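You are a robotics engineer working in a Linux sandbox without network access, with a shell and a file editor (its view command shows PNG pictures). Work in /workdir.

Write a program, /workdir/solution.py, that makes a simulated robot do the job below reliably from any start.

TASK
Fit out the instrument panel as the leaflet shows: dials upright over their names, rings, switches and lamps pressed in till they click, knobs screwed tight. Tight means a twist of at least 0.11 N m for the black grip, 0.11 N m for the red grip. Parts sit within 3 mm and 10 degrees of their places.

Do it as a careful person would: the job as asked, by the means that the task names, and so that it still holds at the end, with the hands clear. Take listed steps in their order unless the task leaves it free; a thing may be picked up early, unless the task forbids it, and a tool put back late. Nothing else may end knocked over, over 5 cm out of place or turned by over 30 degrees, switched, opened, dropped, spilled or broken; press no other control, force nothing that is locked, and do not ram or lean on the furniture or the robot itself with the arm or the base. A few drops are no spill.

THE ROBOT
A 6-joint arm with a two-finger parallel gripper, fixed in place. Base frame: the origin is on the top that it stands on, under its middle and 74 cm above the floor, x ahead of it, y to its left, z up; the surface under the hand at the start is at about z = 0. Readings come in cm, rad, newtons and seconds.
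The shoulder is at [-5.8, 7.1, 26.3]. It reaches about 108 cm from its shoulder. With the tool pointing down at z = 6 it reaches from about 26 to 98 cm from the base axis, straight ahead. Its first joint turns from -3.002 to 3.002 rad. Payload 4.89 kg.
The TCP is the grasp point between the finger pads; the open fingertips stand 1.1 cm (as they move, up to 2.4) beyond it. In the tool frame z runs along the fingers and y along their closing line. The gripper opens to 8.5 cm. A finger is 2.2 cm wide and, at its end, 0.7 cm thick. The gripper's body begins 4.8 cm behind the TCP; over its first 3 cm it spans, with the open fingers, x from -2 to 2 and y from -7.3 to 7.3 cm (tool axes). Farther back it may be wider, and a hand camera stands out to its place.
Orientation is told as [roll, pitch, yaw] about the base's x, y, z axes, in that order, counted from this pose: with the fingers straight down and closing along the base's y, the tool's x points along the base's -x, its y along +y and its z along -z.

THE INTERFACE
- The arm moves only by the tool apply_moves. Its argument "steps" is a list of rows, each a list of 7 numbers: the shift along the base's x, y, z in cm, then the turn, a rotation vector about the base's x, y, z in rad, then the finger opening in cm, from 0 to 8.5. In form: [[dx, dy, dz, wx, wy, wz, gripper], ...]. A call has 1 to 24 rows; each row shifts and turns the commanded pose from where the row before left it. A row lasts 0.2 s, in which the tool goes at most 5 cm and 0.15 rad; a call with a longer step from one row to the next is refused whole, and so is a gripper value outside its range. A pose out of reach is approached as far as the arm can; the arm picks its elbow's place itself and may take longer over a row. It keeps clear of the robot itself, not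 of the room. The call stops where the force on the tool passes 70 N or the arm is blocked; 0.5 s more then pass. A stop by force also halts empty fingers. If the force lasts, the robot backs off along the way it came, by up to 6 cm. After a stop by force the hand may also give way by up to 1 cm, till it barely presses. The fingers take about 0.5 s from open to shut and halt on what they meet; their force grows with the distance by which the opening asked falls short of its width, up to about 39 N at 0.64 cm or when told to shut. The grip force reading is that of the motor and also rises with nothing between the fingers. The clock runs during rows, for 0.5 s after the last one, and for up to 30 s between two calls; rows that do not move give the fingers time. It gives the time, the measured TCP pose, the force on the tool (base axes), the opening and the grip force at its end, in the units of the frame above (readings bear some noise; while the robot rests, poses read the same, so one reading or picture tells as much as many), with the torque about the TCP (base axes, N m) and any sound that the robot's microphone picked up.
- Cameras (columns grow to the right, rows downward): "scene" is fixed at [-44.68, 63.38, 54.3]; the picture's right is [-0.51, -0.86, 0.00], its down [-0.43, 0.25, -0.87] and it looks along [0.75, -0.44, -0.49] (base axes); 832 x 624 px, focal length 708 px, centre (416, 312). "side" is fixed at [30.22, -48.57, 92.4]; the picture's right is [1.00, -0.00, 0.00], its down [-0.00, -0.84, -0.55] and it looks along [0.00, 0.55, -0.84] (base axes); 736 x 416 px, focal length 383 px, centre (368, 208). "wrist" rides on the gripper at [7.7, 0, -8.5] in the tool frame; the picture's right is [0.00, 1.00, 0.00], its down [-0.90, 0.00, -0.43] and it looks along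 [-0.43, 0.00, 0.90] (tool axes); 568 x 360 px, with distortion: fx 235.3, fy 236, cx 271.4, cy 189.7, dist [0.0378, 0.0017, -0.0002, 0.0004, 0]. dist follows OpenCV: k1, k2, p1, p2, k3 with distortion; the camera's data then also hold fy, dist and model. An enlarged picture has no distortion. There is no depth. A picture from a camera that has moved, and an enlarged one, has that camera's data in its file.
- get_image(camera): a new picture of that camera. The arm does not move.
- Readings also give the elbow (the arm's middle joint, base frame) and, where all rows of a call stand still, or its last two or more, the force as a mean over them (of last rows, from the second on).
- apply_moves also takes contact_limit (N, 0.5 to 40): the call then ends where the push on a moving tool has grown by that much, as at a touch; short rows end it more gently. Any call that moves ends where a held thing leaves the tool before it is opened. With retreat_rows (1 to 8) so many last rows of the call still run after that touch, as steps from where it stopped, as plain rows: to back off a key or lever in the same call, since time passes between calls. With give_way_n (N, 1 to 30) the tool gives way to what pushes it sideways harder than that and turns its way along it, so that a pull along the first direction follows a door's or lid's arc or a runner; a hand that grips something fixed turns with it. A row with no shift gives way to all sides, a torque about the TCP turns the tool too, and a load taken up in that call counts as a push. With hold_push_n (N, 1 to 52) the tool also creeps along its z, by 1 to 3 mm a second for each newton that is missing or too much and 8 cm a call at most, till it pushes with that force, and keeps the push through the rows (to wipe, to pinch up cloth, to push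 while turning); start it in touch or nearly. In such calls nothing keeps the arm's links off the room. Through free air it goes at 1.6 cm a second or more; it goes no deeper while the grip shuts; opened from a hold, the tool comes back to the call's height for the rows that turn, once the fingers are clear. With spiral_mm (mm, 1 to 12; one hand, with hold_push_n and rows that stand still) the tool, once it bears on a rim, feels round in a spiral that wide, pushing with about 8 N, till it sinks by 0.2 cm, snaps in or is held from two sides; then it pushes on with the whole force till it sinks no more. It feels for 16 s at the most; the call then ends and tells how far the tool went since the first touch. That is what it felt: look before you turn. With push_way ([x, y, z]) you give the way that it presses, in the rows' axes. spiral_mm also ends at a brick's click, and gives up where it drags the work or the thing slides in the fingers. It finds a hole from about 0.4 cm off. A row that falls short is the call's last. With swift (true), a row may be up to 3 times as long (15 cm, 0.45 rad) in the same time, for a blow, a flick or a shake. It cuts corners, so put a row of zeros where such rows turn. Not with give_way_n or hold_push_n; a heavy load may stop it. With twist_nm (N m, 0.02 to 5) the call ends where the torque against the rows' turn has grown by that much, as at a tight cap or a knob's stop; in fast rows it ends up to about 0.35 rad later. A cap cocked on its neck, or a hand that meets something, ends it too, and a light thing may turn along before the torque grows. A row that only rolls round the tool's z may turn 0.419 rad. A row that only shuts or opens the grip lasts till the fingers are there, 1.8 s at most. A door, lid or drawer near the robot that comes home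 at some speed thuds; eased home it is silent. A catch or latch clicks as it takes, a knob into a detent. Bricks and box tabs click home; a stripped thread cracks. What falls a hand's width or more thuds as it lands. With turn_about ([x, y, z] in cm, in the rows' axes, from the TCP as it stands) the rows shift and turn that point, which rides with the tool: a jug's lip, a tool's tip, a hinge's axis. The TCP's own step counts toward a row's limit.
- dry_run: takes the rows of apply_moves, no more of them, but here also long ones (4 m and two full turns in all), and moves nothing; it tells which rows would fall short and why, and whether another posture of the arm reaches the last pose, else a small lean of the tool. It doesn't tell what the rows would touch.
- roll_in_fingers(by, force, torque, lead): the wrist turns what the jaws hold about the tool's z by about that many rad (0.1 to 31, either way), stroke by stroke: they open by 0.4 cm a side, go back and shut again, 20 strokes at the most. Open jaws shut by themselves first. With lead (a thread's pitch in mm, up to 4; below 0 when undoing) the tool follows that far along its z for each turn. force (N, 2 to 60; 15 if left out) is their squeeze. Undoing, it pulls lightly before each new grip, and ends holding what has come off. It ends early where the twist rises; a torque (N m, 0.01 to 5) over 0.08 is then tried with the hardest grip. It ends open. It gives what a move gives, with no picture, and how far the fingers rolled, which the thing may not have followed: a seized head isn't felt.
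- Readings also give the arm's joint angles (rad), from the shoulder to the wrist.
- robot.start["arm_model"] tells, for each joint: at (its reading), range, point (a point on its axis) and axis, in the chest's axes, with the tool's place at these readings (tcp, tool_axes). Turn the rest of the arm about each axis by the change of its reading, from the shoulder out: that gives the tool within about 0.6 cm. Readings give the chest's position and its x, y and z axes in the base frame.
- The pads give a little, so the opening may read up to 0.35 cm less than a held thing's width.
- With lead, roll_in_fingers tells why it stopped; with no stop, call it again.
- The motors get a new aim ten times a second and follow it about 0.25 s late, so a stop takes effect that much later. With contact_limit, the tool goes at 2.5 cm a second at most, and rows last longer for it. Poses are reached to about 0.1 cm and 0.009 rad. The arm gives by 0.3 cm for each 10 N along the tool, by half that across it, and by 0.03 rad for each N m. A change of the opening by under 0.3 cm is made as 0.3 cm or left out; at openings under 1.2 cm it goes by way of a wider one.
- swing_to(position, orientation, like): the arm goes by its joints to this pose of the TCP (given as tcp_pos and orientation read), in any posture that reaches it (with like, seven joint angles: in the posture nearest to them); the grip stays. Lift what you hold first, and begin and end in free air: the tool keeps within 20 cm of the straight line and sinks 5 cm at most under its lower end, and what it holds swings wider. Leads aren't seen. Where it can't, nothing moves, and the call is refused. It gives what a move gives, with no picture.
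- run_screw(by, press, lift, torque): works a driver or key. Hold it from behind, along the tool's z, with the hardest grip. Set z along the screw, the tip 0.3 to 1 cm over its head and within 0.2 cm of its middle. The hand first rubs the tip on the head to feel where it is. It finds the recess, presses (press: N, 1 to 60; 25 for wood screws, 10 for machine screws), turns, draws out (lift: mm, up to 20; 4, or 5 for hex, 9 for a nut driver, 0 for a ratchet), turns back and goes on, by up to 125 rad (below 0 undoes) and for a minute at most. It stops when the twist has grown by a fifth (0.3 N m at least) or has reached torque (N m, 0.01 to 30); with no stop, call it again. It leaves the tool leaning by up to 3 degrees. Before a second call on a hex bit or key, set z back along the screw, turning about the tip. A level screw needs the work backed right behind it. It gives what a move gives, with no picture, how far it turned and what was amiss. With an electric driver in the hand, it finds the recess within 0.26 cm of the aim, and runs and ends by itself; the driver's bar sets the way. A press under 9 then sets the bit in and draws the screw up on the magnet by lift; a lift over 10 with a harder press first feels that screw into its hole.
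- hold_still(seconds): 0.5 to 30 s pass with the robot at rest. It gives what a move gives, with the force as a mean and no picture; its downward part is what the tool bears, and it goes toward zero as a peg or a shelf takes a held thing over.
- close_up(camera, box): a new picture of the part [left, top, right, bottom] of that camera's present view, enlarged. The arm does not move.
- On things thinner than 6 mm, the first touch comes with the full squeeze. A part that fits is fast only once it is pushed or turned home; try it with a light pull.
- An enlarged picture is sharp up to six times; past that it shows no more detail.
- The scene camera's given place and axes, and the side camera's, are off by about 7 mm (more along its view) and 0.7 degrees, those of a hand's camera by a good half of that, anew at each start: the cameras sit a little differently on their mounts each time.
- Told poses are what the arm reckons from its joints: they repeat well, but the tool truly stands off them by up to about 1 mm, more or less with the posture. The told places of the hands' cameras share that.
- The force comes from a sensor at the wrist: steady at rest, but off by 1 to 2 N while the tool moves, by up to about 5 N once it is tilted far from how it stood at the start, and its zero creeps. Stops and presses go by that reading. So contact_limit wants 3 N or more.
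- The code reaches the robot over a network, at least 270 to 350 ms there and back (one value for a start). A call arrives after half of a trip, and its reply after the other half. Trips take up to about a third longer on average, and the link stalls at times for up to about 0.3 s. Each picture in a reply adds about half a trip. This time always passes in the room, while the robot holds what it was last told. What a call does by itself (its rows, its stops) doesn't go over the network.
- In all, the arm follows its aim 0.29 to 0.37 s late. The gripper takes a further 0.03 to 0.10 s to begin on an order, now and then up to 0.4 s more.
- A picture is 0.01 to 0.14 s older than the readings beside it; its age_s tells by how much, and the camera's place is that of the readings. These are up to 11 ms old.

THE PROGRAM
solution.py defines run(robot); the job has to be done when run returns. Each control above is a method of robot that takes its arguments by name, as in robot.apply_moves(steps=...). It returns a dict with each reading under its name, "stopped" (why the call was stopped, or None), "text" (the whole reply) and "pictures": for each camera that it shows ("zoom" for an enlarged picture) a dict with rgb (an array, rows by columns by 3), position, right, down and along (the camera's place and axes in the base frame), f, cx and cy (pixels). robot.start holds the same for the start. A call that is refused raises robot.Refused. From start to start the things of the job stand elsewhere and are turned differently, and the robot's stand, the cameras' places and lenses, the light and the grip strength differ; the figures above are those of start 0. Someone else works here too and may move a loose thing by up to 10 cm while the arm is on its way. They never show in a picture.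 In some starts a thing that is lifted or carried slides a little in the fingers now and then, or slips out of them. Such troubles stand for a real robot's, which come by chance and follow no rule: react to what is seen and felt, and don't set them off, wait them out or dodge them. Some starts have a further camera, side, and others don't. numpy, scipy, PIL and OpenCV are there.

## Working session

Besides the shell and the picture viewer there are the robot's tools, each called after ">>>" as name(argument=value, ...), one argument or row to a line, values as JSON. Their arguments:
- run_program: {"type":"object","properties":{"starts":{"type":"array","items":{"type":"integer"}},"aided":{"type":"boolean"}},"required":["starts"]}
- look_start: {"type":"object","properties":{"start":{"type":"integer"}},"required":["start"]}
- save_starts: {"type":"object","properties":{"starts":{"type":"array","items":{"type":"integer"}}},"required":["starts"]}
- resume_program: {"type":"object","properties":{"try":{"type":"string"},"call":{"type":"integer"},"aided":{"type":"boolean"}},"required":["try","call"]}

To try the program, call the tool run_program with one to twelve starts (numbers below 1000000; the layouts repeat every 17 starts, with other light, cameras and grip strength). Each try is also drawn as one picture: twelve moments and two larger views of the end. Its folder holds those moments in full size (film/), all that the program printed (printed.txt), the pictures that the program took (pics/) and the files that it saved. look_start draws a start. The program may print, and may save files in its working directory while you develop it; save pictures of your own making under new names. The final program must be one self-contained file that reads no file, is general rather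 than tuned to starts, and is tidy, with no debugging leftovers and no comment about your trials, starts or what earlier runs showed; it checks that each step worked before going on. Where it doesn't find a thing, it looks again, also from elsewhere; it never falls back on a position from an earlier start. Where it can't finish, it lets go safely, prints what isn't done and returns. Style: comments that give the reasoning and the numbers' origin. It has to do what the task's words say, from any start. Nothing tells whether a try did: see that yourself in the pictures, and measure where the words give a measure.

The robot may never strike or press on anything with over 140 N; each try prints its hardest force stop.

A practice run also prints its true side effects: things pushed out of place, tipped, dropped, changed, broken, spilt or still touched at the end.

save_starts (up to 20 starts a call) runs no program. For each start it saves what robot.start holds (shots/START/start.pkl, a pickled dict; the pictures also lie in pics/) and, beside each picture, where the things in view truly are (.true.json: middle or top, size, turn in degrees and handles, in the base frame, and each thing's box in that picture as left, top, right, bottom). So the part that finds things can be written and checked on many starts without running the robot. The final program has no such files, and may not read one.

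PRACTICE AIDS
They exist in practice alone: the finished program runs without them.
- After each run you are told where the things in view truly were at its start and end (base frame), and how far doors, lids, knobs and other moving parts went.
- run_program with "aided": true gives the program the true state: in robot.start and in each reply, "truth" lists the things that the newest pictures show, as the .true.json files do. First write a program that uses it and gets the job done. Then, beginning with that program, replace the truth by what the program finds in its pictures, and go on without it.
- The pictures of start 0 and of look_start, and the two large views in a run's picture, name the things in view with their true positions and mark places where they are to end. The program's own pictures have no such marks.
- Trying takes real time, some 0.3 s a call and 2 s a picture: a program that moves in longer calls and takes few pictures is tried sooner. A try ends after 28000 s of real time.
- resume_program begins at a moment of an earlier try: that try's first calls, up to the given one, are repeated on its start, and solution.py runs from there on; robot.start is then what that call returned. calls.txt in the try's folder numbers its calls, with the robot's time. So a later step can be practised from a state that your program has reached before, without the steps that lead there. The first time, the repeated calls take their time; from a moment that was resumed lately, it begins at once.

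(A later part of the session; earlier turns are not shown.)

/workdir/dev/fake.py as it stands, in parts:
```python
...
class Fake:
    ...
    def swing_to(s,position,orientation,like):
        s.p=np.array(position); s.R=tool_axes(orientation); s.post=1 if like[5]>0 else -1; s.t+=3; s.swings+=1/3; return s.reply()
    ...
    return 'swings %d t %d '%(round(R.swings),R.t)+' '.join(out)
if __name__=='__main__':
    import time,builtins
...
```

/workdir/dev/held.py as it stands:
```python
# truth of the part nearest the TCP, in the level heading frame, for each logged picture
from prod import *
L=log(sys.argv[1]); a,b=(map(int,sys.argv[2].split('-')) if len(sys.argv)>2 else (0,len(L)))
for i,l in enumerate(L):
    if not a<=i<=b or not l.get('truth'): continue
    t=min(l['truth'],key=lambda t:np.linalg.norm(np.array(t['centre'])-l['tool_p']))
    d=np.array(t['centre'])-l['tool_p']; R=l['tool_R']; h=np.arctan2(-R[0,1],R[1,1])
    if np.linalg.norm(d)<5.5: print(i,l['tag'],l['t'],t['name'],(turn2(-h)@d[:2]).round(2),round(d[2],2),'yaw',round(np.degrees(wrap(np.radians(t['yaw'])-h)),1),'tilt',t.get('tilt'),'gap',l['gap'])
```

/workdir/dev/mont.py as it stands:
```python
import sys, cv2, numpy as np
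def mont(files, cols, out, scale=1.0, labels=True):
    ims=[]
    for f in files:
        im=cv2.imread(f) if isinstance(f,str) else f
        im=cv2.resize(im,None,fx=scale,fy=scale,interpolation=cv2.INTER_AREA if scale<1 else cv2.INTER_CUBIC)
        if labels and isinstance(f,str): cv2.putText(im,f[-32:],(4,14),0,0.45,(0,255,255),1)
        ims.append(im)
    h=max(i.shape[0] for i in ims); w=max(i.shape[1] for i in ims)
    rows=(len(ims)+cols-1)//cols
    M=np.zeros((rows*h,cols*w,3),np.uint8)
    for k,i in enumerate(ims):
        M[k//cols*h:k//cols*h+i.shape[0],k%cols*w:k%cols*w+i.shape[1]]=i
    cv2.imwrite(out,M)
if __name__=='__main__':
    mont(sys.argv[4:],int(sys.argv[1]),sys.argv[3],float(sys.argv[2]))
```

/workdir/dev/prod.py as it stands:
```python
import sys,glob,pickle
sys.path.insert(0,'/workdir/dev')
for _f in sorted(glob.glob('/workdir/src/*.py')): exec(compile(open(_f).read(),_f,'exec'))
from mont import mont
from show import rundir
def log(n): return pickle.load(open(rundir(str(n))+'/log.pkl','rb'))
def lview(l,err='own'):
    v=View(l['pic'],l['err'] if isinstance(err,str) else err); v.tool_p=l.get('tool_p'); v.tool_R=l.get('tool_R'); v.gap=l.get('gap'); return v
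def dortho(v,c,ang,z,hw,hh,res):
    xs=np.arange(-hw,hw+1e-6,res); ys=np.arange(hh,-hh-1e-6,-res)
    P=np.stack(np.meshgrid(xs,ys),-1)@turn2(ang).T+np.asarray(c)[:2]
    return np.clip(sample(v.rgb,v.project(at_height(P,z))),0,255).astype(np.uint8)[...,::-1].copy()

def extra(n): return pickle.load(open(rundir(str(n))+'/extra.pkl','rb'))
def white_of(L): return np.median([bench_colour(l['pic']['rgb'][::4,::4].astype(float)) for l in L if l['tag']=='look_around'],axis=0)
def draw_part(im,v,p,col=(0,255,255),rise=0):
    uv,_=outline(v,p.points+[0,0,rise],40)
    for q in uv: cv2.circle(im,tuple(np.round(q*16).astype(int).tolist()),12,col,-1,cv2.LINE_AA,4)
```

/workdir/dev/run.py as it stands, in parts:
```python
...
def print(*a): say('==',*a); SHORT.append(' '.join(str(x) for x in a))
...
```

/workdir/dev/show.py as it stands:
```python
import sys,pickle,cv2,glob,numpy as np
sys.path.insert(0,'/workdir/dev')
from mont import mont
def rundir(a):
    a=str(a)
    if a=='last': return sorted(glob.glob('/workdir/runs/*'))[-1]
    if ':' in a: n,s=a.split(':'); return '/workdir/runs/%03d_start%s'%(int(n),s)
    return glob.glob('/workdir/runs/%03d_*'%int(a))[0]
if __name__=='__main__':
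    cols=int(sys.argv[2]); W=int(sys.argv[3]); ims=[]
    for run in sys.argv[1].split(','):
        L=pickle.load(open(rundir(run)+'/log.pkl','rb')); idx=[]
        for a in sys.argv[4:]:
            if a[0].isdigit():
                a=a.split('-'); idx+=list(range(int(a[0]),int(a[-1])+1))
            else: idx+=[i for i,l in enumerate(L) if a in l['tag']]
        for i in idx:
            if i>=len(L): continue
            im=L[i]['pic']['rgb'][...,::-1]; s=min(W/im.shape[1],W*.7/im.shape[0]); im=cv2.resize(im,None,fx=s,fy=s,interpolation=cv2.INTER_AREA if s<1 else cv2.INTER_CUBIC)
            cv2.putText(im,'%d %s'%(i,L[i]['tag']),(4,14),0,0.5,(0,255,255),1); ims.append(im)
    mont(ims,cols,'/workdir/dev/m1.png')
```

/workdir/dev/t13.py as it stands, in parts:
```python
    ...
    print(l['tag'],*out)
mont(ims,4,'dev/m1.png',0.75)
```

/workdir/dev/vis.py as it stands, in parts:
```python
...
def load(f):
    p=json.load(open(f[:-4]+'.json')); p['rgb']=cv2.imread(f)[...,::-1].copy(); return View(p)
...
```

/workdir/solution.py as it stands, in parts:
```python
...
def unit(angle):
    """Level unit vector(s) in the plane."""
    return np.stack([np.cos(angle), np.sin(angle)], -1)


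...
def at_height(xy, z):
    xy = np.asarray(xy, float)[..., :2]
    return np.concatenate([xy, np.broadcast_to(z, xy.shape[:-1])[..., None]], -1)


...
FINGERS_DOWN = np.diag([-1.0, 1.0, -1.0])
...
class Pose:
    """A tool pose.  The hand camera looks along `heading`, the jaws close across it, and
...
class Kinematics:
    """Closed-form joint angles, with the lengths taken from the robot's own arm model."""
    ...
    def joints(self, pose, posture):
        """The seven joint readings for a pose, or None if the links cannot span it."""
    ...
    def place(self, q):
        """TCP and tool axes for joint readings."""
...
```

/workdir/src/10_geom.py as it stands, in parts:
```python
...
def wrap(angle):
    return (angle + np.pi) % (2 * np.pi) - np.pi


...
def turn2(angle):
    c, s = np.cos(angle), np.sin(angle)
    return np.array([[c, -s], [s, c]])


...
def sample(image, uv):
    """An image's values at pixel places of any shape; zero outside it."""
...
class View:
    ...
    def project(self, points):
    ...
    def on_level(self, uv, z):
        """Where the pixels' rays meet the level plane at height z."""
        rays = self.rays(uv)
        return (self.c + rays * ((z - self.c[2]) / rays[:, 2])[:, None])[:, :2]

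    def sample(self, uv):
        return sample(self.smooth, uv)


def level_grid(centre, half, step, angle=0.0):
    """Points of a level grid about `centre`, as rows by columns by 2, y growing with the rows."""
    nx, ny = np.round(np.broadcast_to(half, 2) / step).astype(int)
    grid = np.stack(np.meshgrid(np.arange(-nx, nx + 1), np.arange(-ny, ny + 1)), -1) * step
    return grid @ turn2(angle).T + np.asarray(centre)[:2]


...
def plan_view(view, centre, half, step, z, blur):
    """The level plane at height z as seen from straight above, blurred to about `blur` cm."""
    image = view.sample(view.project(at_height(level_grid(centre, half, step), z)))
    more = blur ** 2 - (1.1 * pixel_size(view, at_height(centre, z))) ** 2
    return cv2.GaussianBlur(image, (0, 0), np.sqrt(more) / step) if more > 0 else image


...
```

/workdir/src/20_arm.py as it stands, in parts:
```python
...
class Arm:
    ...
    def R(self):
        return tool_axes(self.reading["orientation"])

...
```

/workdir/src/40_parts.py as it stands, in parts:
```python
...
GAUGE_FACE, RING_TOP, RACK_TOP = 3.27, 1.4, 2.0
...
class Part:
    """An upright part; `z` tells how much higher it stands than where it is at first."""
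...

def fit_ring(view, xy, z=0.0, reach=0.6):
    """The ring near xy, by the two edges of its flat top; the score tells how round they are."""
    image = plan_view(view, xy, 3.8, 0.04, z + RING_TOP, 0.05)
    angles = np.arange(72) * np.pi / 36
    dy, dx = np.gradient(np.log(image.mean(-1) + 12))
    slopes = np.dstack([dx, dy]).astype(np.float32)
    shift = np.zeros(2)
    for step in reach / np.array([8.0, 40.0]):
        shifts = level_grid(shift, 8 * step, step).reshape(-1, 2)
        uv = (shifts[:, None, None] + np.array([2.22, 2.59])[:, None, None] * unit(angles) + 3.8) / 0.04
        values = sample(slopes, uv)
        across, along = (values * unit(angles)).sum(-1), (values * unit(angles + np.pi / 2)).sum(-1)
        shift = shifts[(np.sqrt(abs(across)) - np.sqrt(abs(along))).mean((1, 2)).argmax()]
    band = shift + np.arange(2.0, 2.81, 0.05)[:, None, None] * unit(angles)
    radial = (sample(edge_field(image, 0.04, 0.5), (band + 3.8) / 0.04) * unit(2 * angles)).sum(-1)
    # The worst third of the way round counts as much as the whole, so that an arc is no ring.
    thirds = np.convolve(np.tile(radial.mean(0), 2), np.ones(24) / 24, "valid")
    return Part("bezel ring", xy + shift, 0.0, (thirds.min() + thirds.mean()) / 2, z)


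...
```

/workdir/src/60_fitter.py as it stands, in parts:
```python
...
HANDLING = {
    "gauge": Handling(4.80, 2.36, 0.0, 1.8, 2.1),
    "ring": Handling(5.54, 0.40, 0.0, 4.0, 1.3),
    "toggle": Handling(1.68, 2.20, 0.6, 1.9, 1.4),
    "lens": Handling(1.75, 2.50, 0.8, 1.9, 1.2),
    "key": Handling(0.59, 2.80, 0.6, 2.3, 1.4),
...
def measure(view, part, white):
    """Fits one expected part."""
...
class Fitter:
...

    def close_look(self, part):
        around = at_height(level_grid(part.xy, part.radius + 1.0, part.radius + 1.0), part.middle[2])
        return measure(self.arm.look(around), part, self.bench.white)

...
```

```bash
cd /workdir && cat > dev/slides.py <<'EOF'
# slides of held parts by the truth: consecutive pictures with a part in the jaws
from prod import *
import os
for d in sorted(glob.glob('/workdir/runs/%03d_*'%int(sys.argv[1]))):
    L=pickle.load(open(d+'/log.pkl','rb')); prev=None; out=[]
    for i,l in enumerate(L):
        if not l.get('truth') or 'gap' not in l: continue
        t=min(l['truth'],key=lambda t:np.linalg.norm(np.array(t['centre'])-l['tool_p']))
        v=np.array(t['centre'])-l['tool_p']; R=l['tool_R']; h=np.arctan2(-R[0,1],R[1,1])
        k=t['name'].split()[-1]; k='knob' if k=='grip' else k
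        if np.linalg.norm(v)<4.5 and abs(l['gap']-HANDLING[k].width)<.3:
            cur=(t['name'],np.r_[turn2(-h)@v[:2],v[2]],np.radians(t['yaw'])-h,t.get('tilt'),i)
            if prev and prev[0]==cur[0] and prev[4]==i-1:
                dd=cur[1]-prev[1]; da=np.degrees(wrap(cur[2]-prev[2]))
                if abs(dd).max()>.2 or abs(da)>2.5 or cur[3]>2: out.append('%d %s %s turn %.0f tilt %s'%(i,cur[0],dd.round(2),da,cur[3]))
            prev=cur
    print(os.path.basename(d),out)
EOF
python3 dev/slides.py 13; python3 dev/slides.py 14; grep -B3 -A2 "spiral from" runs/014_*/short.txt | grep -v "in hand" | cut -c15-110
```

```text
013_start13 []
013_start14 []
013_start8 []
014_start1004 []
014_start1006 ['14 fuel gauge [ 0.06 -0.   -0.65] turn -3 tilt 0']
014_start1009 []
014_start1011 []
014_start1012 []
014_start1013 []
014_start1016 []
014_start1019 []
1006/short.txt-fuel gauge 66.7 1
1006/short.txt-  seen fuel gauge [ 76.24 -28.89] -154 0.97 lean 0.0 1
1006/short.txt:  spiral from 0.61
1006/short.txt-  seated 0.65 moved [0.01 0.15] off [-0.04  0.11]
1006/short.txt-!! it did not go into its seat

1009/short.txt-bezel ring 517.2 1
1009/short.txt-  seen bezel ring [ 16.73 -12.26] 0 0.52 lean 0.65 1
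1009/short.txt:  spiral from 1.02
1009/short.txt-  seated 0.16 moved [-0.35 -0.08] off [-0.27 -0.07]
1009/short.txt-  pressed 24 0.02 True
1009/short.txt-toggle 577.5 1
1009/short.txt-  seen toggle [43.47 27.48] -90 0.73 lean 0.0 -1
1009/short.txt:  spiral from 1.20
1009/short.txt-  seated -0.01 moved [-0.12 -0.04] off [-0.03 -0.04]
1009/short.txt-toggle 629.6 -1

1011/short.txt-bezel ring 251.3 -1
1011/short.txt-  seen bezel ring [49.09  6.69] 0 0.38 lean 0.0 -1
1011/short.txt:  spiral from 1.18
1011/short.txt-  seated 0.06 moved [-0.31 -0.14] off [-0.4  -0.06]
1011/short.txt-  pushed 0.01 False off [-0.4  -0.07]

1013/short.txt-green lens 774.2 1
1013/short.txt-  seen green lens [43.46 22.46] -90 0.82 lean 0.0 1
1013/short.txt:  spiral from 0.95
1013/short.txt-  seated 0.13 moved [0.11 0.09] off [0.04 0.1 ]
1013/short.txt-  pushed 0.01 True off [0.08 0.02]

1016/short.txt-bezel ring 321.8 -1
1016/short.txt-  seen bezel ring [39.18 -9.89] 0 0.43 lean 0.0 -1
1016/short.txt:  spiral from 1.13
1016/short.txt-  seated 0.10 moved [-0.04  0.17] off [-0.04  0.18]
1016/short.txt-  pushed 0.07 False off [-0.04  0.16]

1019/short.txt-red lens 649.4 -1
1019/short.txt-  seen red lens [63.59 -2.08] -45 0.72 lean 0.0 -1
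1019/short.txt:  spiral from 0.70
1019/short.txt-  seated 0.13 moved [-0.02  0.19] off [-0.05  0.15]
1019/short.txt-  pushed 0.10 False off [-0.06  0.13]
```

```bash
cd /workdir && grep -h "swing swing" runs/01[34]_*/trace.txt | awk '{ if ($NF+0>20) print }' | cut -c1-200; grep -h "swing_to\|swing " runs/00*/printed.txt runs/00*/trace.txt runs/010*/trace.txt runs/01[12]*/trace.txt 2>/dev/null | head -8 | cut -c1-200; cat > dev/t15.py <<'EOF'
from prod import *
# hover accuracy against the truth
from collections import defaultdict
E=defaultdict(list)
for d in sorted(sum((glob.glob('/workdir/runs/%03d_*'%int(n)) for n in sys.argv[1].split(',')),[])):
    L=pickle.load(open(d+'/log.pkl','rb')); X=pickle.load(open(d+'/extra.pkl','rb'))
    for i,l in enumerate(L):
        if l['tag']!='close_look' or L[i-1]['tag']!='look' or l['gap']<8 or not l['truth']: continue
        v=lview(l); c=v.on_level(v.size[None]/2,2.0)[0]
        t=min(l['truth'],key=lambda t:np.linalg.norm(np.array(t['centre'][:2])-c))
        if np.linalg.norm(np.array(t['centre'][:2])-c)>2.5 or t['tilt']>5: continue
        if len(sys.argv)>2 and sys.argv[2] not in t['name']: continue
        rng=np.random.default_rng(i)
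        p=measure(v,Part(t['name'].replace('grip','knob'),t['centre'][:2]+rng.normal(0,.15,2),np.radians(t['yaw'])),X['white'])
        e=np.linalg.norm(p.xy-t['centre'][:2]); E[p.kind].append((e,p.score))
        if e>.19: print(d[-9:],i,t['name'],(p.xy-t['centre'][:2]).round(2),round(p.score,2))
for k,v in E.items(): v=np.array(v); print(k,len(v),'err med %.2f max %.2f'%(np.median(v[:,0]),v[:,0].max()),'score min %.2f med %.2f'%(v[:,1].min(),np.median(v[:,1])))
EOF
python3 dev/t15.py 13,14
```

```text
#412 swing swing/reach t 633.0 p [29.7, 32.82, 29.57] o [1.274, 0.548, 0.236] F [0.7, -1.5, -1.4] T [0.26, 0.14, -0.03] gap 1.68 47.9 
#492 swing swing/reach t 725.8 p [22.65, 49.24, 29.57] o [-1.268, 0.58, -2.913] F [0.0, -3.3, 0.6] T [-0.03, 0.0, 0.02] gap 0.0 34.2 
#493 swing swing/reach t 728.0 p [7.37, 40.43, 29.55] o [1.276, 0.544, 0.829] F [-1.5, -2.9, 0.7] T [-0.01, -0.17, -0.42] gap 0.0 34.2 
#494 swing swing/reach t 730.3 p [25.48, 26.67, 18.92] o [0.005, -0.005, 2.11] F [-1.0, 0.6, 0.5] T [-0.09, -0.18, -0.03] gap 0.0 33.8 
#512 swing swing/reach t 762.7 p [7.31, 40.43, 29.58] o [1.278, 0.546, 0.831] F [-2.0, -2.6, 0.2] T [0.02, -0.15, -0.43] gap 2.64 43.3 
#460 swing swing/reach t 742.7 p [29.69, 32.7, 29.53] o [1.276, 0.544, 0.237] F [-4.0, -0.8, -1.9] T [0.4, 0.03, -0.66] gap 1.68 44.3 
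swing t 9.5 p [35.93, -0.03, 21.99] o [0.003, 0.0, 1.573] F [0.2, 0.3, -0.2] T [-0.02, 0.05, 0.0] gap 8.52 0.0  
gauge 47 err med 0.07 max 0.16 score min 0.87 med 0.94
ring 40 err med 0.08 max 0.18 score min 0.35 med 0.44
toggle 23 err med 0.05 max 0.11 score min 0.66 med 0.70
lens 10 err med 0.07 max 0.11 score min 0.72 med 0.79
key 4 err med 0.05 max 0.10 score min 0.86 med 0.91
```

```bash
cd /workdir && python3 dev/held.py 14:1011 | grep -i ring | head -3; python3 - <<'EOF'
import sys; sys.path.insert(0,'dev')
from prod import *
L=log('14:1011')
for i,l in enumerate(L[25:40],25):
    print(i,l['tag'],l['tool_p'].round(1),[t['centre'] for t in l['truth'] if 'ring' in t['name'] and abs(t['centre'][0]-49.3)<1.5 and abs(t['centre'][1]-6.5)<2])
EOF
grep -v "pic " runs/014_start1011/trace.txt | sed -n '/^== bezel ring 251/,$p' | head -14 | cut -c1-200
cat > dev/exp5.py <<'EOF'

import pickle
def run(robot):
    S=pickle.load(open('/workdir/shots/3/start.pkl','rb')) if False else None
    r=robot.start
    class K: pass
    kin=Kinematics.__new__(Kinematics)
    kin.shoulder=np.array([6,0,26.3]); kin.upper,kin.fore,kin.offset,kin.wrist,kin.hand=42.5,39.2,13.4,10.0,24.21
    kin.low=-np.ones(7)*9; kin.high=-kin.low; kin.low[4]=-3.14; kin.high[4]=3.14
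    def sw(q,tag):
        p,R=kin.place(q); o=Rotation.from_matrix(R@FINGERS_DOWN).as_euler('xyz')
        try:
            a=robot.swing_to(position=p.tolist(),orientation=o.tolist(),like=list(q)); print(tag,'ok',a['time_s'],a['joint angles'],np.round(q,2),a['finger_gap'],a['stopped']); return True
        except robot.Refused as e: print(tag,'refused',e); return False
    b=-0.3; home=Pose(at_height(kin.shoulder[:2]+33*unit(b),19.0),b-0.4+np.pi/2)
    A,B=kin.joints(home,1),kin.joints(home,-1); print(A,B,r['joint angles'])
    sw(A,'home')
    at=lambda t:A+(B-A)*t
    if sw(B,'direct'): sw(A,'direct back')
    sw(at(1/3),'1/3'); 
    if sw(at(2/3),'2/3'): sw(at(1/3),'back')
    sw(at(.42),'.42')
    if sw(at(.58),'.58'): sw(at(.42),'back')
    sw(at(.47),'.47')
    if sw(at(.53),'.53'): sw(at(.47),'back')
    sw(at(.5),'.5'); sw(at(.55),'.55'); sw(at(.67),'.67'); sw(B,'end')
    sw(at(.5),'end to .5'); sw(A,'.5 to start')
EOF
cat src/*.py dev/exp5.py > solution.py
```

```text
38 close_look None bezel ring [0.58 0.03] -1.5 yaw -32.1 tilt 0 gap 5.49
39 close_look None bezel ring [0.5  0.07] -1.47 yaw -32.0 tilt 0 gap 5.49
42 close_look None bezel ring [-0.11  0.  ] -1.54 yaw 63.9 tilt 0 gap 5.53
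25 close_look [35.8 21.6 10.5] [[49.6, 6.5, 0.8]]
26 look [-12.2  33.1  11.3] [[49.6, 6.5, 0.8]]
27 close_look [-12.2  33.1  11.3] [[49.6, 6.5, 0.8]]
28 close_look [-12.1  33.3   4.4] [[49.6, 6.5, 0.8]]
29 close_look [40.5 15.3  9.4] [[49.6, 6.5, 0.8]]
30 close_look [40.5 15.3 10.5] [[49.6, 6.5, 0.8]]
31 look [ 1.4 34.8 11.3] [[49.6, 6.5, 0.8]]
32 close_look [ 1.4 34.8 11.3] [[49.6, 6.5, 0.8]]
33 close_look [ 1.4 35.   4.3] [[49.6, 6.5, 0.8]]
34 close_look [40.6  7.1  9.3] [[49.6, 6.5, 0.8]]
35 close_look [40.6  7.1 10.5] [[49.6, 6.5, 0.8]]
36 look [49.3  6.5 11.2] [[49.6, 6.5, 0.8]]
37 close_look [49.3  6.5 11.2] [[49.6, 6.5, 0.8]]
38 close_look [49.1  6.7  2.3] [[49.6, 6.4, 0.8]]
39 close_look [21.2 26.4  8.8] []
== bezel ring 251.3 -1
#168 apply follow/reach t 255.8 p [49.24, 6.51, 11.19] o [0.0, 0.002, -0.522] F [-0.9, 0.1, 1.1] T [-0.02, -0.12, -0.02] gap 8.52 0.1 
==   seen bezel ring [49.09  6.69] 0 0.38 lean 0.0 -1
#171 apply grip/pick t 258.9 p [49.09, 6.68, 11.22] o [0.0, 0.0, -0.52] F [-0.64, 0.43, 0.45] T [-0.07, -0.1, 0.0] gap 6.84 0.1 
#172 apply grip/pick t 260.0 p [49.14, 6.66, 6.96] o [0.0, 0.0, -0.522] F [-0.1, 0.2, 0.8] T [0.0, -0.03, -0.01] gap 6.84 0.1 
#173 apply grip/pick t 263.2 p [49.08, 6.67, 2.3] o [0.0, 0.0, -0.522] F [-0.5, -0.3, 1.2] T [0.06, -0.08, -0.02] gap 6.84 0.1 {'contact_limit': 7}
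#174 apply settle/grip t 264.4 p [49.08, 6.67, 2.3] o [0.0, 0.0, -0.522] F [-0.42, -0.19, 1.0] T [0.09, -0.08, -0.01] gap 6.84 0.1 
#175 apply jaws/grip t 266.1 p [49.08, 6.67, 2.32] o [0.0, 0.0, -0.52] F [-0.52, -0.15, 1.27] T [0.02, -0.08, -0.01] gap 5.49 44.1 
#177 apply grip/pick t 268.3 p [49.08, 6.69, 4.32] o [0.0, 0.0, -0.522] F [-0.5, -0.2, -0.8] T [0.05, -0.08, -0.02] gap 5.49 43.5 
#178 apply back_out/grip t 270.0 p [49.06, 6.65, 11.16] o [0.0, 0.0, -0.522] F [-0.37, -0.09, 0.42] T [0.01, -0.05, -0.02] gap 5.49 44.1 
#181 apply follow/reach t 274.0 p [21.22, 26.41, 8.81] o [0.002, 0.0, 0.262] F [-0.3, -0.5, 0.5] T [0.09, -0.04, -0.01] gap 5.49 43.1 
==   in hand score 0.37 0.40 at grip [0.56 0.05] slid [ 0.01 -0.02] turn -45.0
#183 apply settle/seat t 275.9 p [21.23, 26.37, 8.04] o [0.0, 0.0, 0.262] F [-0.6, -0.9, 0.0] T [0.14, -0.1, 0.0] gap 5.49 43.3 
#184 apply settle/seat t 277.2 p [21.24, 26.37, 8.04] o [0.0, 0.0, 0.262] F [-0.6, -1.0, 0.0] T [0.17, -0.09, 0.0] gap 5.49 43.5 
```

>>> resume_program(
  try="014_start1006",
  call=49,
)

```text
start 1006: the program ran to its end; ended at 110 s after 15 calls; force stops 0; side effects: ip fuel is still touched; picture: runs/015_start1006/film.png
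truly, at the start (base frame, cm): fuel gauge middle [76.3, -28.9, 1.7], turned -153.0 degrees; speed gauge middle [77.0, -11.8, 1.7], turned 164.0 degrees; horizon gauge middle [85.3, -29.4, 1.7], turned 155.0 degrees; altitude gauge middle [98.4, -18.5, 1.7], turned -101.0 degrees; engine gauge middle [89.6, -11.5, 1.7], turned 170.0 degrees; starter key middle [23.0, -38.5, 2.6], turned 180.0 degrees; bezel ring middle [42.2, -8.5, 0.8], turned 145.0 degrees; bezel ring middle [25.2, -10.0, 0.8], turned -148.0 degrees; bezel ring middle [24.8, -20.5, 0.8], turned -143.0 degrees; bezel ring middle [31.0, -30.2, 0.8], turned -175.0 degrees; bezel ring middle [18.0, -30.9, 0.8], turned 159.0 degrees; toggle middle [91.5, -38.5, 2.6], turned 180.0 degrees; toggle middle [87.0, -38.5, 2.6], turned 180.0 degrees; toggle middle [82.5, -38.5, 2.6], turned 180.0 degrees; red lens middle [18.5, -38.5, 2.4], turned 180.0 degrees; green lens middle [27.5, -38.5, 2.4], turned 180.0 degrees
truly, at the end (base frame, cm): fuel gauge middle [37.5, -9.8, 15.7], turned 59.0 degrees; speed gauge middle [77.0, -11.8, 1.7], turned 164.0 degrees; horizon gauge middle [85.3, -29.4, 1.7], turned 155.0 degrees; altitude gauge middle [98.4, -18.5, 1.7], turned -101.0 degrees; engine gauge middle [89.6, -11.5, 1.7], turned 170.0 degrees; starter key middle [23.0, -38.5, 2.6], turned 180.0 degrees; bezel ring middle [42.2, -8.5, 0.8], turned 145.0 degrees; bezel ring middle [25.2, -10.0, 0.8], turned -148.0 degrees; bezel ring middle [24.8, -20.5, 0.8], turned -143.0 degrees; bezel ring middle [31.0, -30.2, 0.8], turned -175.0 degrees; bezel ring middle [18.0, -30.9, 0.8], turned 159.0 degrees; toggle middle [91.5, -38.5, 2.6], turned 180.0 degrees; toggle middle [87.0, -38.5, 2.6], turned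 180.0 degrees; toggle middle [82.5, -38.5, 2.6], turned 180.0 degrees; red lens middle [18.5, -38.5, 2.4], turned 180.0 degrees; green lens middle [27.5, -38.5, 2.4], turned 180.0 degrees
[-0.71813913 -0.25343022  0.          2.49064562  2.2372154   1.57079633
 -1.58893545] [-0.71813913  0.22682342  0.          2.0191499  -0.89561934 -1.57079633
  1.5526572 ] [-0.567, 0.815, 0.0, 1.29, 2.108, 1.571, 2.316]
home ok 92.0 [-0.721, -0.253, 0.0, 2.489, 2.236, 1.569, -1.59] [-0.72 -0.25  0.    2.49  2.24  1.57 -1.59] 4.72 None
direct refused it found no way there; nothing moved
1/3 ok 95.4 [-0.717, -0.093, 0.0, 2.335, 1.192, 0.522, -0.541] [-0.72 -0.09  0.    2.33  1.19  0.52 -0.54] 4.72 None
2/3 refused it found no way there; nothing moved
.42 ok 97.2 [-0.717, -0.051, 0.0, 2.293, 0.916, 0.25, -0.278] [-0.72 -0.05  0.    2.29  0.92  0.25 -0.27] 4.72 None
.58 refused it found no way there; nothing moved
.47 ok 98.9 [-0.719, -0.023, 0.0, 2.265, 0.747, 0.094, -0.133] [-0.72 -0.03  0.    2.27  0.76  0.09 -0.11] 4.72 None
.53 ok 100.2 [-0.719, 0.002, 0.0, 2.241, 0.583, -0.093, 0.077] [-0.72  0.    0.    2.24  0.58 -0.09  0.08] 4.72 None
back ok 101.6 [-0.717, -0.024, 0.0, 2.265, 0.754, 0.096, -0.119] [-0.72 -0.03  0.    2.27  0.76  0.09 -0.11] 4.72 None
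.5 ok 103.0 [-0.717, -0.024, 0.0, 2.265, 0.716, -0.002, 0.024] [-0.72 -0.01  0.    2.25  0.67  0.   -0.02] 4.72 None
.55 ok 104.4 [-0.719, 0.014, 0.0, 2.229, 0.511, -0.152, 0.134] [-0.72  0.01  0.    2.23  0.51 -0.16  0.14] 4.72 None
.67 ok 106.2 [-0.719, 0.07, 0.0, 2.173, 0.138, -0.531, 0.513] [-0.72  0.07  0.    2.17  0.14 -0.53  0.52] 4.72 None
end ok 109.4 [-0.714, 0.229, 0.0, 2.016, -0.897, -1.576, 1.553] [-0.72  0.23  0.    2.02 -0.9  -1.57  1.55] 4.72 None
end to .5 refused it found no way there; nothing moved
.5 to start refused it found no way there; nothing moved
```

```bash
cd /workdir && cat > dev/t16.py <<'EOF'
from prod import *
ims=[]
for run,idx in (('14:1011',(37,42,46,50)),('14:1016',(36,40,44,48)),('14:1009',(38,42,46,54)),('13:14',(32,36,40,44))):
    L=log(run)
    H=[i for i,l in enumerate(L) if l['tag']=='close_look' and L[i-1]['tag']=='look' and l['gap']>8]
    n=0
    for i in H:
        l=L[i]; v=lview(l); c=v.on_level(v.size[None]/2,2.0)[0]
        t=min(l['truth'],key=lambda t:np.linalg.norm(np.array(t['centre'][:2])-c))
        if 'ring' not in t['name'] or n>3: continue
        n+=1; im=dortho(v,t['centre'],0,1.4,3.8,3.8,0.025)
        for r in (2.22,2.59):
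            for a in np.arange(0,6.28,.3): cv2.circle(im,(int(152+r/.025*np.cos(a)),int(152+r/.025*np.sin(a))),1,(0,0,255),-1)
        cv2.putText(im,'%s %d'%(run,i),(3,12),0,.45,(0,255,255),1); ims.append(im)
mont(ims,4,'dev/m1.png')
EOF
python3 dev/t16.py; grep -A6 "toggle" runs/014_start1013/short.txt | cut -c1-120 | head -24
```

```text
toggle 551.8 -1
  seen toggle [43.41 77.5 ] -90 0.84 lean 0.0 1
  in hand score 0.71 0.63 at grip [0.01 0.01] slid [ 0.   -0.02] turn 0.0
  seated 0.11 moved [0. 0.] off [0.04 0.03]
  pushed 0.09 False off [0.06 0.06]
  pressed 24 0.35 False
  pressed 37 0.27 True
toggle 623.5 1
  seen toggle [43.4  81.98] -89 0.82 lean 0.0 1
  in hand score 0.70 0.64 at grip [-0.09  0.01] slid [ 0.02 -0.04] turn 0.0
  seated 0.12 moved [-0.02  0.01] off [ 0.01 -0.01]
  pushed 0.11 False off [0.04 0.05]
  pressed 24 0.27 True
toggle 675.3 1
  seen toggle [43.46 86.51] -90 0.65 lean 0.35 1
  in hand score 0.46 0.39 at grip [-0.18 -0.26] slid [-0.41  0.14] turn -8.6
  seated 0.13 moved [0.04 0.07] off [0.06 0.04]
  pressed 24 0.36 False
  pressed 37 0.25 True
red lens 732.1 1
  seen red lens [43.43 13.46] -90 0.81 lean 0.0 1
```

View /workdir/dev/m1.png

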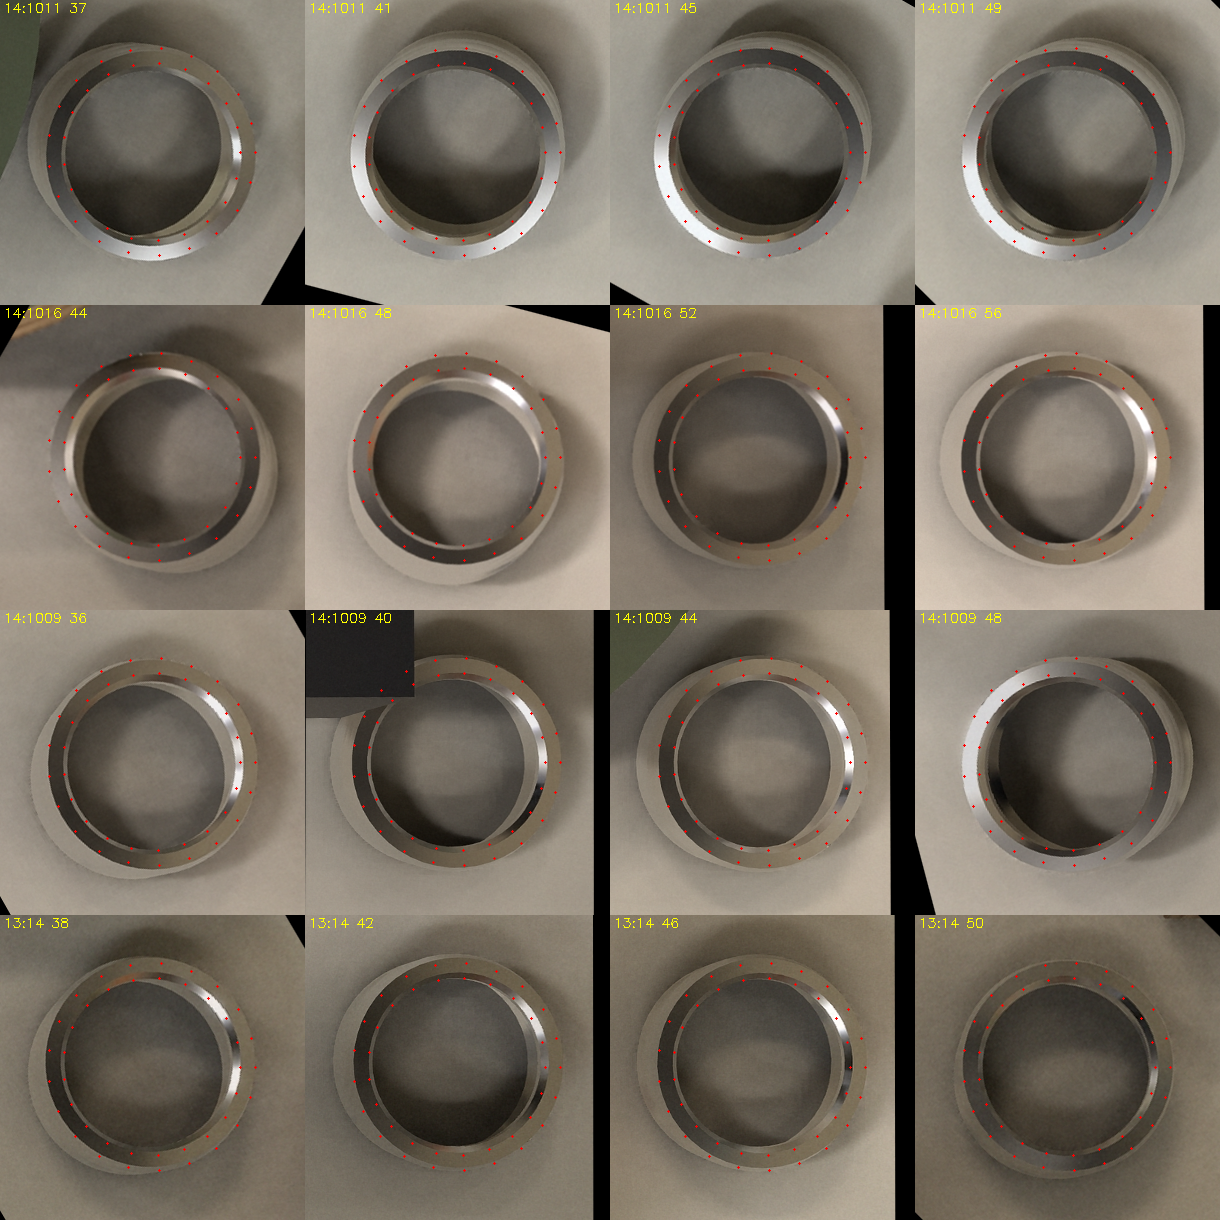

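```bash
cd /workdir && cat > dev/ringdata.py <<'EOF'
from prod import *
def ring_views(runs=(11,12,13,14),held=False):
    out=[]
    for d in sorted(sum((glob.glob('/workdir/runs/%03d_*'%n) for n in runs),[])):
        L=pickle.load(open(d+'/log.pkl','rb'))
        for i,l in enumerate(L):
            if l['tag']!='close_look' or not l.get('truth'): continue
            v=lview(l); R=[t for t in l['truth'] if 'ring' in t['name'] and t['tilt']<5]
            if not R: continue
            t=min(R,key=lambda t:np.linalg.norm(v.project(t['centre'])-v.size/2))
            if np.linalg.norm(v.project(t['centre'])-v.size/2)>v.size[1]*.25: continue
            if (l['gap']<8)==held and (not held or abs(l['gap']-5.5)<.3): out.append((d[-9:]+' %d'%i,v,np.array(t['centre'][:2]),t['centre'][2]-.8))
    return out
if __name__=='__main__':
    V=ring_views((13,14)); print(len(V))
    rs=np.arange(1.8,3.1,.02); zs=np.arange(-.3,2.0,.04); acc=np.zeros((3,len(zs),len(rs)))
    for nm,v,c,z in V:
        c=fit_ring(v,c,z,.15).xy
        g=cv2.GaussianBlur(np.log(v.rgb.astype(np.float32)+12),(0,0),1.0)
        az=np.arctan2(*(v.c[:2]-c)[::-1])
        for k,angs in enumerate((np.linspace(-1.1,1.1,14),np.r_[np.linspace(1.2,1.9,6),-np.linspace(1.2,1.9,6)],np.pi+np.linspace(-1.1,1.1,14))):
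            xy=c+rs[None,:,None,None]*unit(az+angs)[None,None]+np.zeros((len(zs),1,1,1))
            P=at_height(xy,zs[:,None,None]+z)
            s=sample(g,v.project(P)); e=np.linalg.norm(np.gradient(s,axis=1),axis=-1)
            acc[k]+=np.sqrt(e).mean(-1)
    ims=[]
    for a in acc:
        a=(a-a.min())/np.ptp(a); im=cv2.applyColorMap((a[::-1]*255).astype(np.uint8),cv2.COLORMAP_JET); im=cv2.resize(im,None,fx=6,fy=8,interpolation=cv2.INTER_LINEAR)
        for r in np.arange(2,3.01,.2): cv2.putText(im,'%.1f'%r,(int((r-1.8)/.02*6)-8,im.shape[0]-3),0,.4,(255,255,255),1); cv2.line(im,(int((r-1.8)/.02*6+3),0),(int((r-1.8)/.02*6+3),im.shape[0]),(255,255,255),1)
        for z in np.arange(0,1.9,.4): y=int((zs[-1]-z)/.04*8+4); cv2.putText(im,'%.1f'%z,(2,y),0,.4,(255,255,255),1); cv2.line(im,(0,y),(im.shape[1],y),(255,255,255),1)
        ims.append(im)
    mont(ims,3,'dev/m1.png')
EOF
python3 dev/ringdata.py
```

```text
40
```

View /workdir/dev/m1.png

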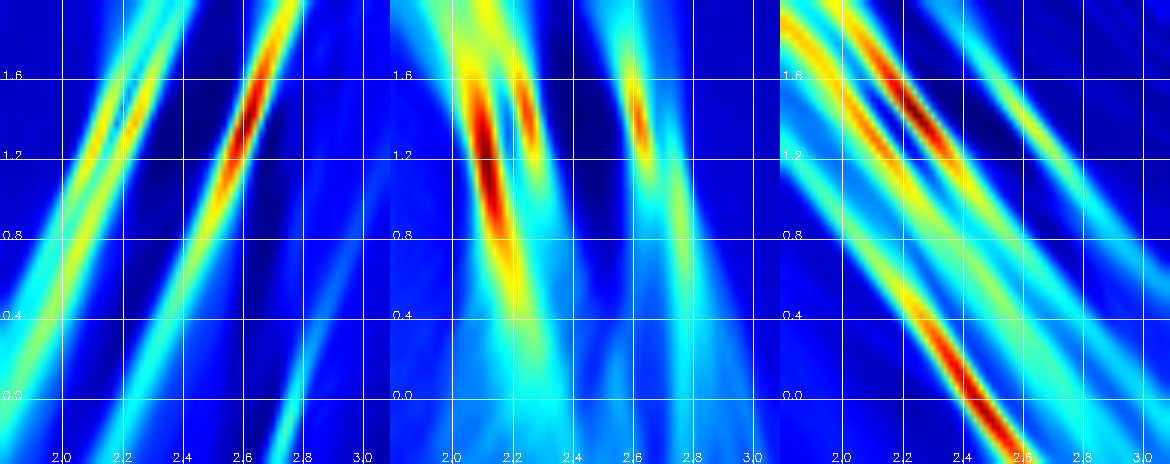

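```bash
cd /workdir && python3 - <<'EOF'
s=open('src/40_parts.py').read()
a=s.index('def fit_ring('); b=s.index('    band = shift + np.arange(2.0, 2.81')
s=s[:a]+'''# Its circles as (radius, height, weight), measured from pictures: the two edges of the flat top, the
# lip, the inner and the outer foot; and the middle of the top, where there is no edge.
RING_CIRCLES = np.array([(2.61, RING_TOP, 1), (2.24, RING_TOP, 1), (2.11, 1.28, 1), (2.45, 0, 1), (2.77, 0, 1), (2.43, RING_TOP, -1.5)])


def fit_ring(view, xy, z=0.0, reach=0.7):
    """The ring near xy, by those of its circles that are in sight; the score tells how round they are."""
    image = plan_view(view, xy, 4.6, 0.04, z + RING_TOP, 0.05)
    angles = np.arange(72) * np.pi / 36
    dy, dx = np.gradient(np.log(image.mean(-1) + 12))
    slopes = np.dstack([dx, dy]).astype(np.float32)
    radii, heights, weights = np.repeat(RING_CIRCLES, len(angles), axis=0).T
    normals = np.tile(unit(angles), (len(RING_CIRCLES), 1))
    points = view.on_level(view.project(at_height(xy + radii[:, None] * normals, z + heights)), z + RING_TOP) - xy
    shown = (heights > 0) | (abs(np.linalg.norm(points, axis=1) - 2.42) > 0.4) & (
        (np.linalg.norm(points, axis=1) < 2.42) == (radii < 2.6))
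    points, normals, weights = points[shown], normals[shown], weights[shown]
    shift = np.zeros(2)
    for step, count in ((0.05, round(reach / 0.05)), (0.0125, 4)):
        shifts = level_grid(shift, count * step, step).reshape(-1, 2)
        values = sample(slopes, (shifts[:, None] + points + 4.6) / 0.04)
        across, along = (values * normals).sum(-1), (values * normals[:, ::-1] * [1, -1]).sum(-1)
        shift = shifts[((np.sqrt(abs(across)) - np.sqrt(abs(along))) @ weights).argmax()]
'''+s[b:].replace('(band + 3.8) / 0.04','(band + 4.6) / 0.04',1)
open('src/40_parts.py','w').write(s)
EOF
cat > dev/t17.py <<'EOF'
from ringdata import *
import time
for held in (False,True):
    V=ring_views((13,14),held); E=[]; t=time.time()
    for nm,v,c,z in V:
        rng=np.random.default_rng(1); es=[]
        for k in range(4):
            p=fit_ring(v,c+rng.uniform(-.45,.45,2),z); d=p.xy-c
            az=np.arctan2(*(c-v.c[:2])[::-1]); es.append(np.r_[turn2(-az)@d,p.score])
        es=np.array(es); E+=list(es)
        if np.linalg.norm(es[:,:2],axis=1).max()>.2: print(nm,es.round(2).tolist())
    E=np.array(E); print('held' if held else 'hover',len(V),'mean',E.mean(0).round(3),'sd',E.std(0).round(3),'min score',E[:,2].min(),'%.2fs'%((time.time()-t)/len(E)))
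EOF
python3 dev/t17.py
```

```text
hover 40 mean [-0.     0.001  0.432] sd [0.047 0.061 0.041] min score 0.3460827326691251 0.03s
held 78 mean [0.006 0.006 0.416] sd [0.052 0.059 0.062] min score 0.09836814918613271 0.03s
```

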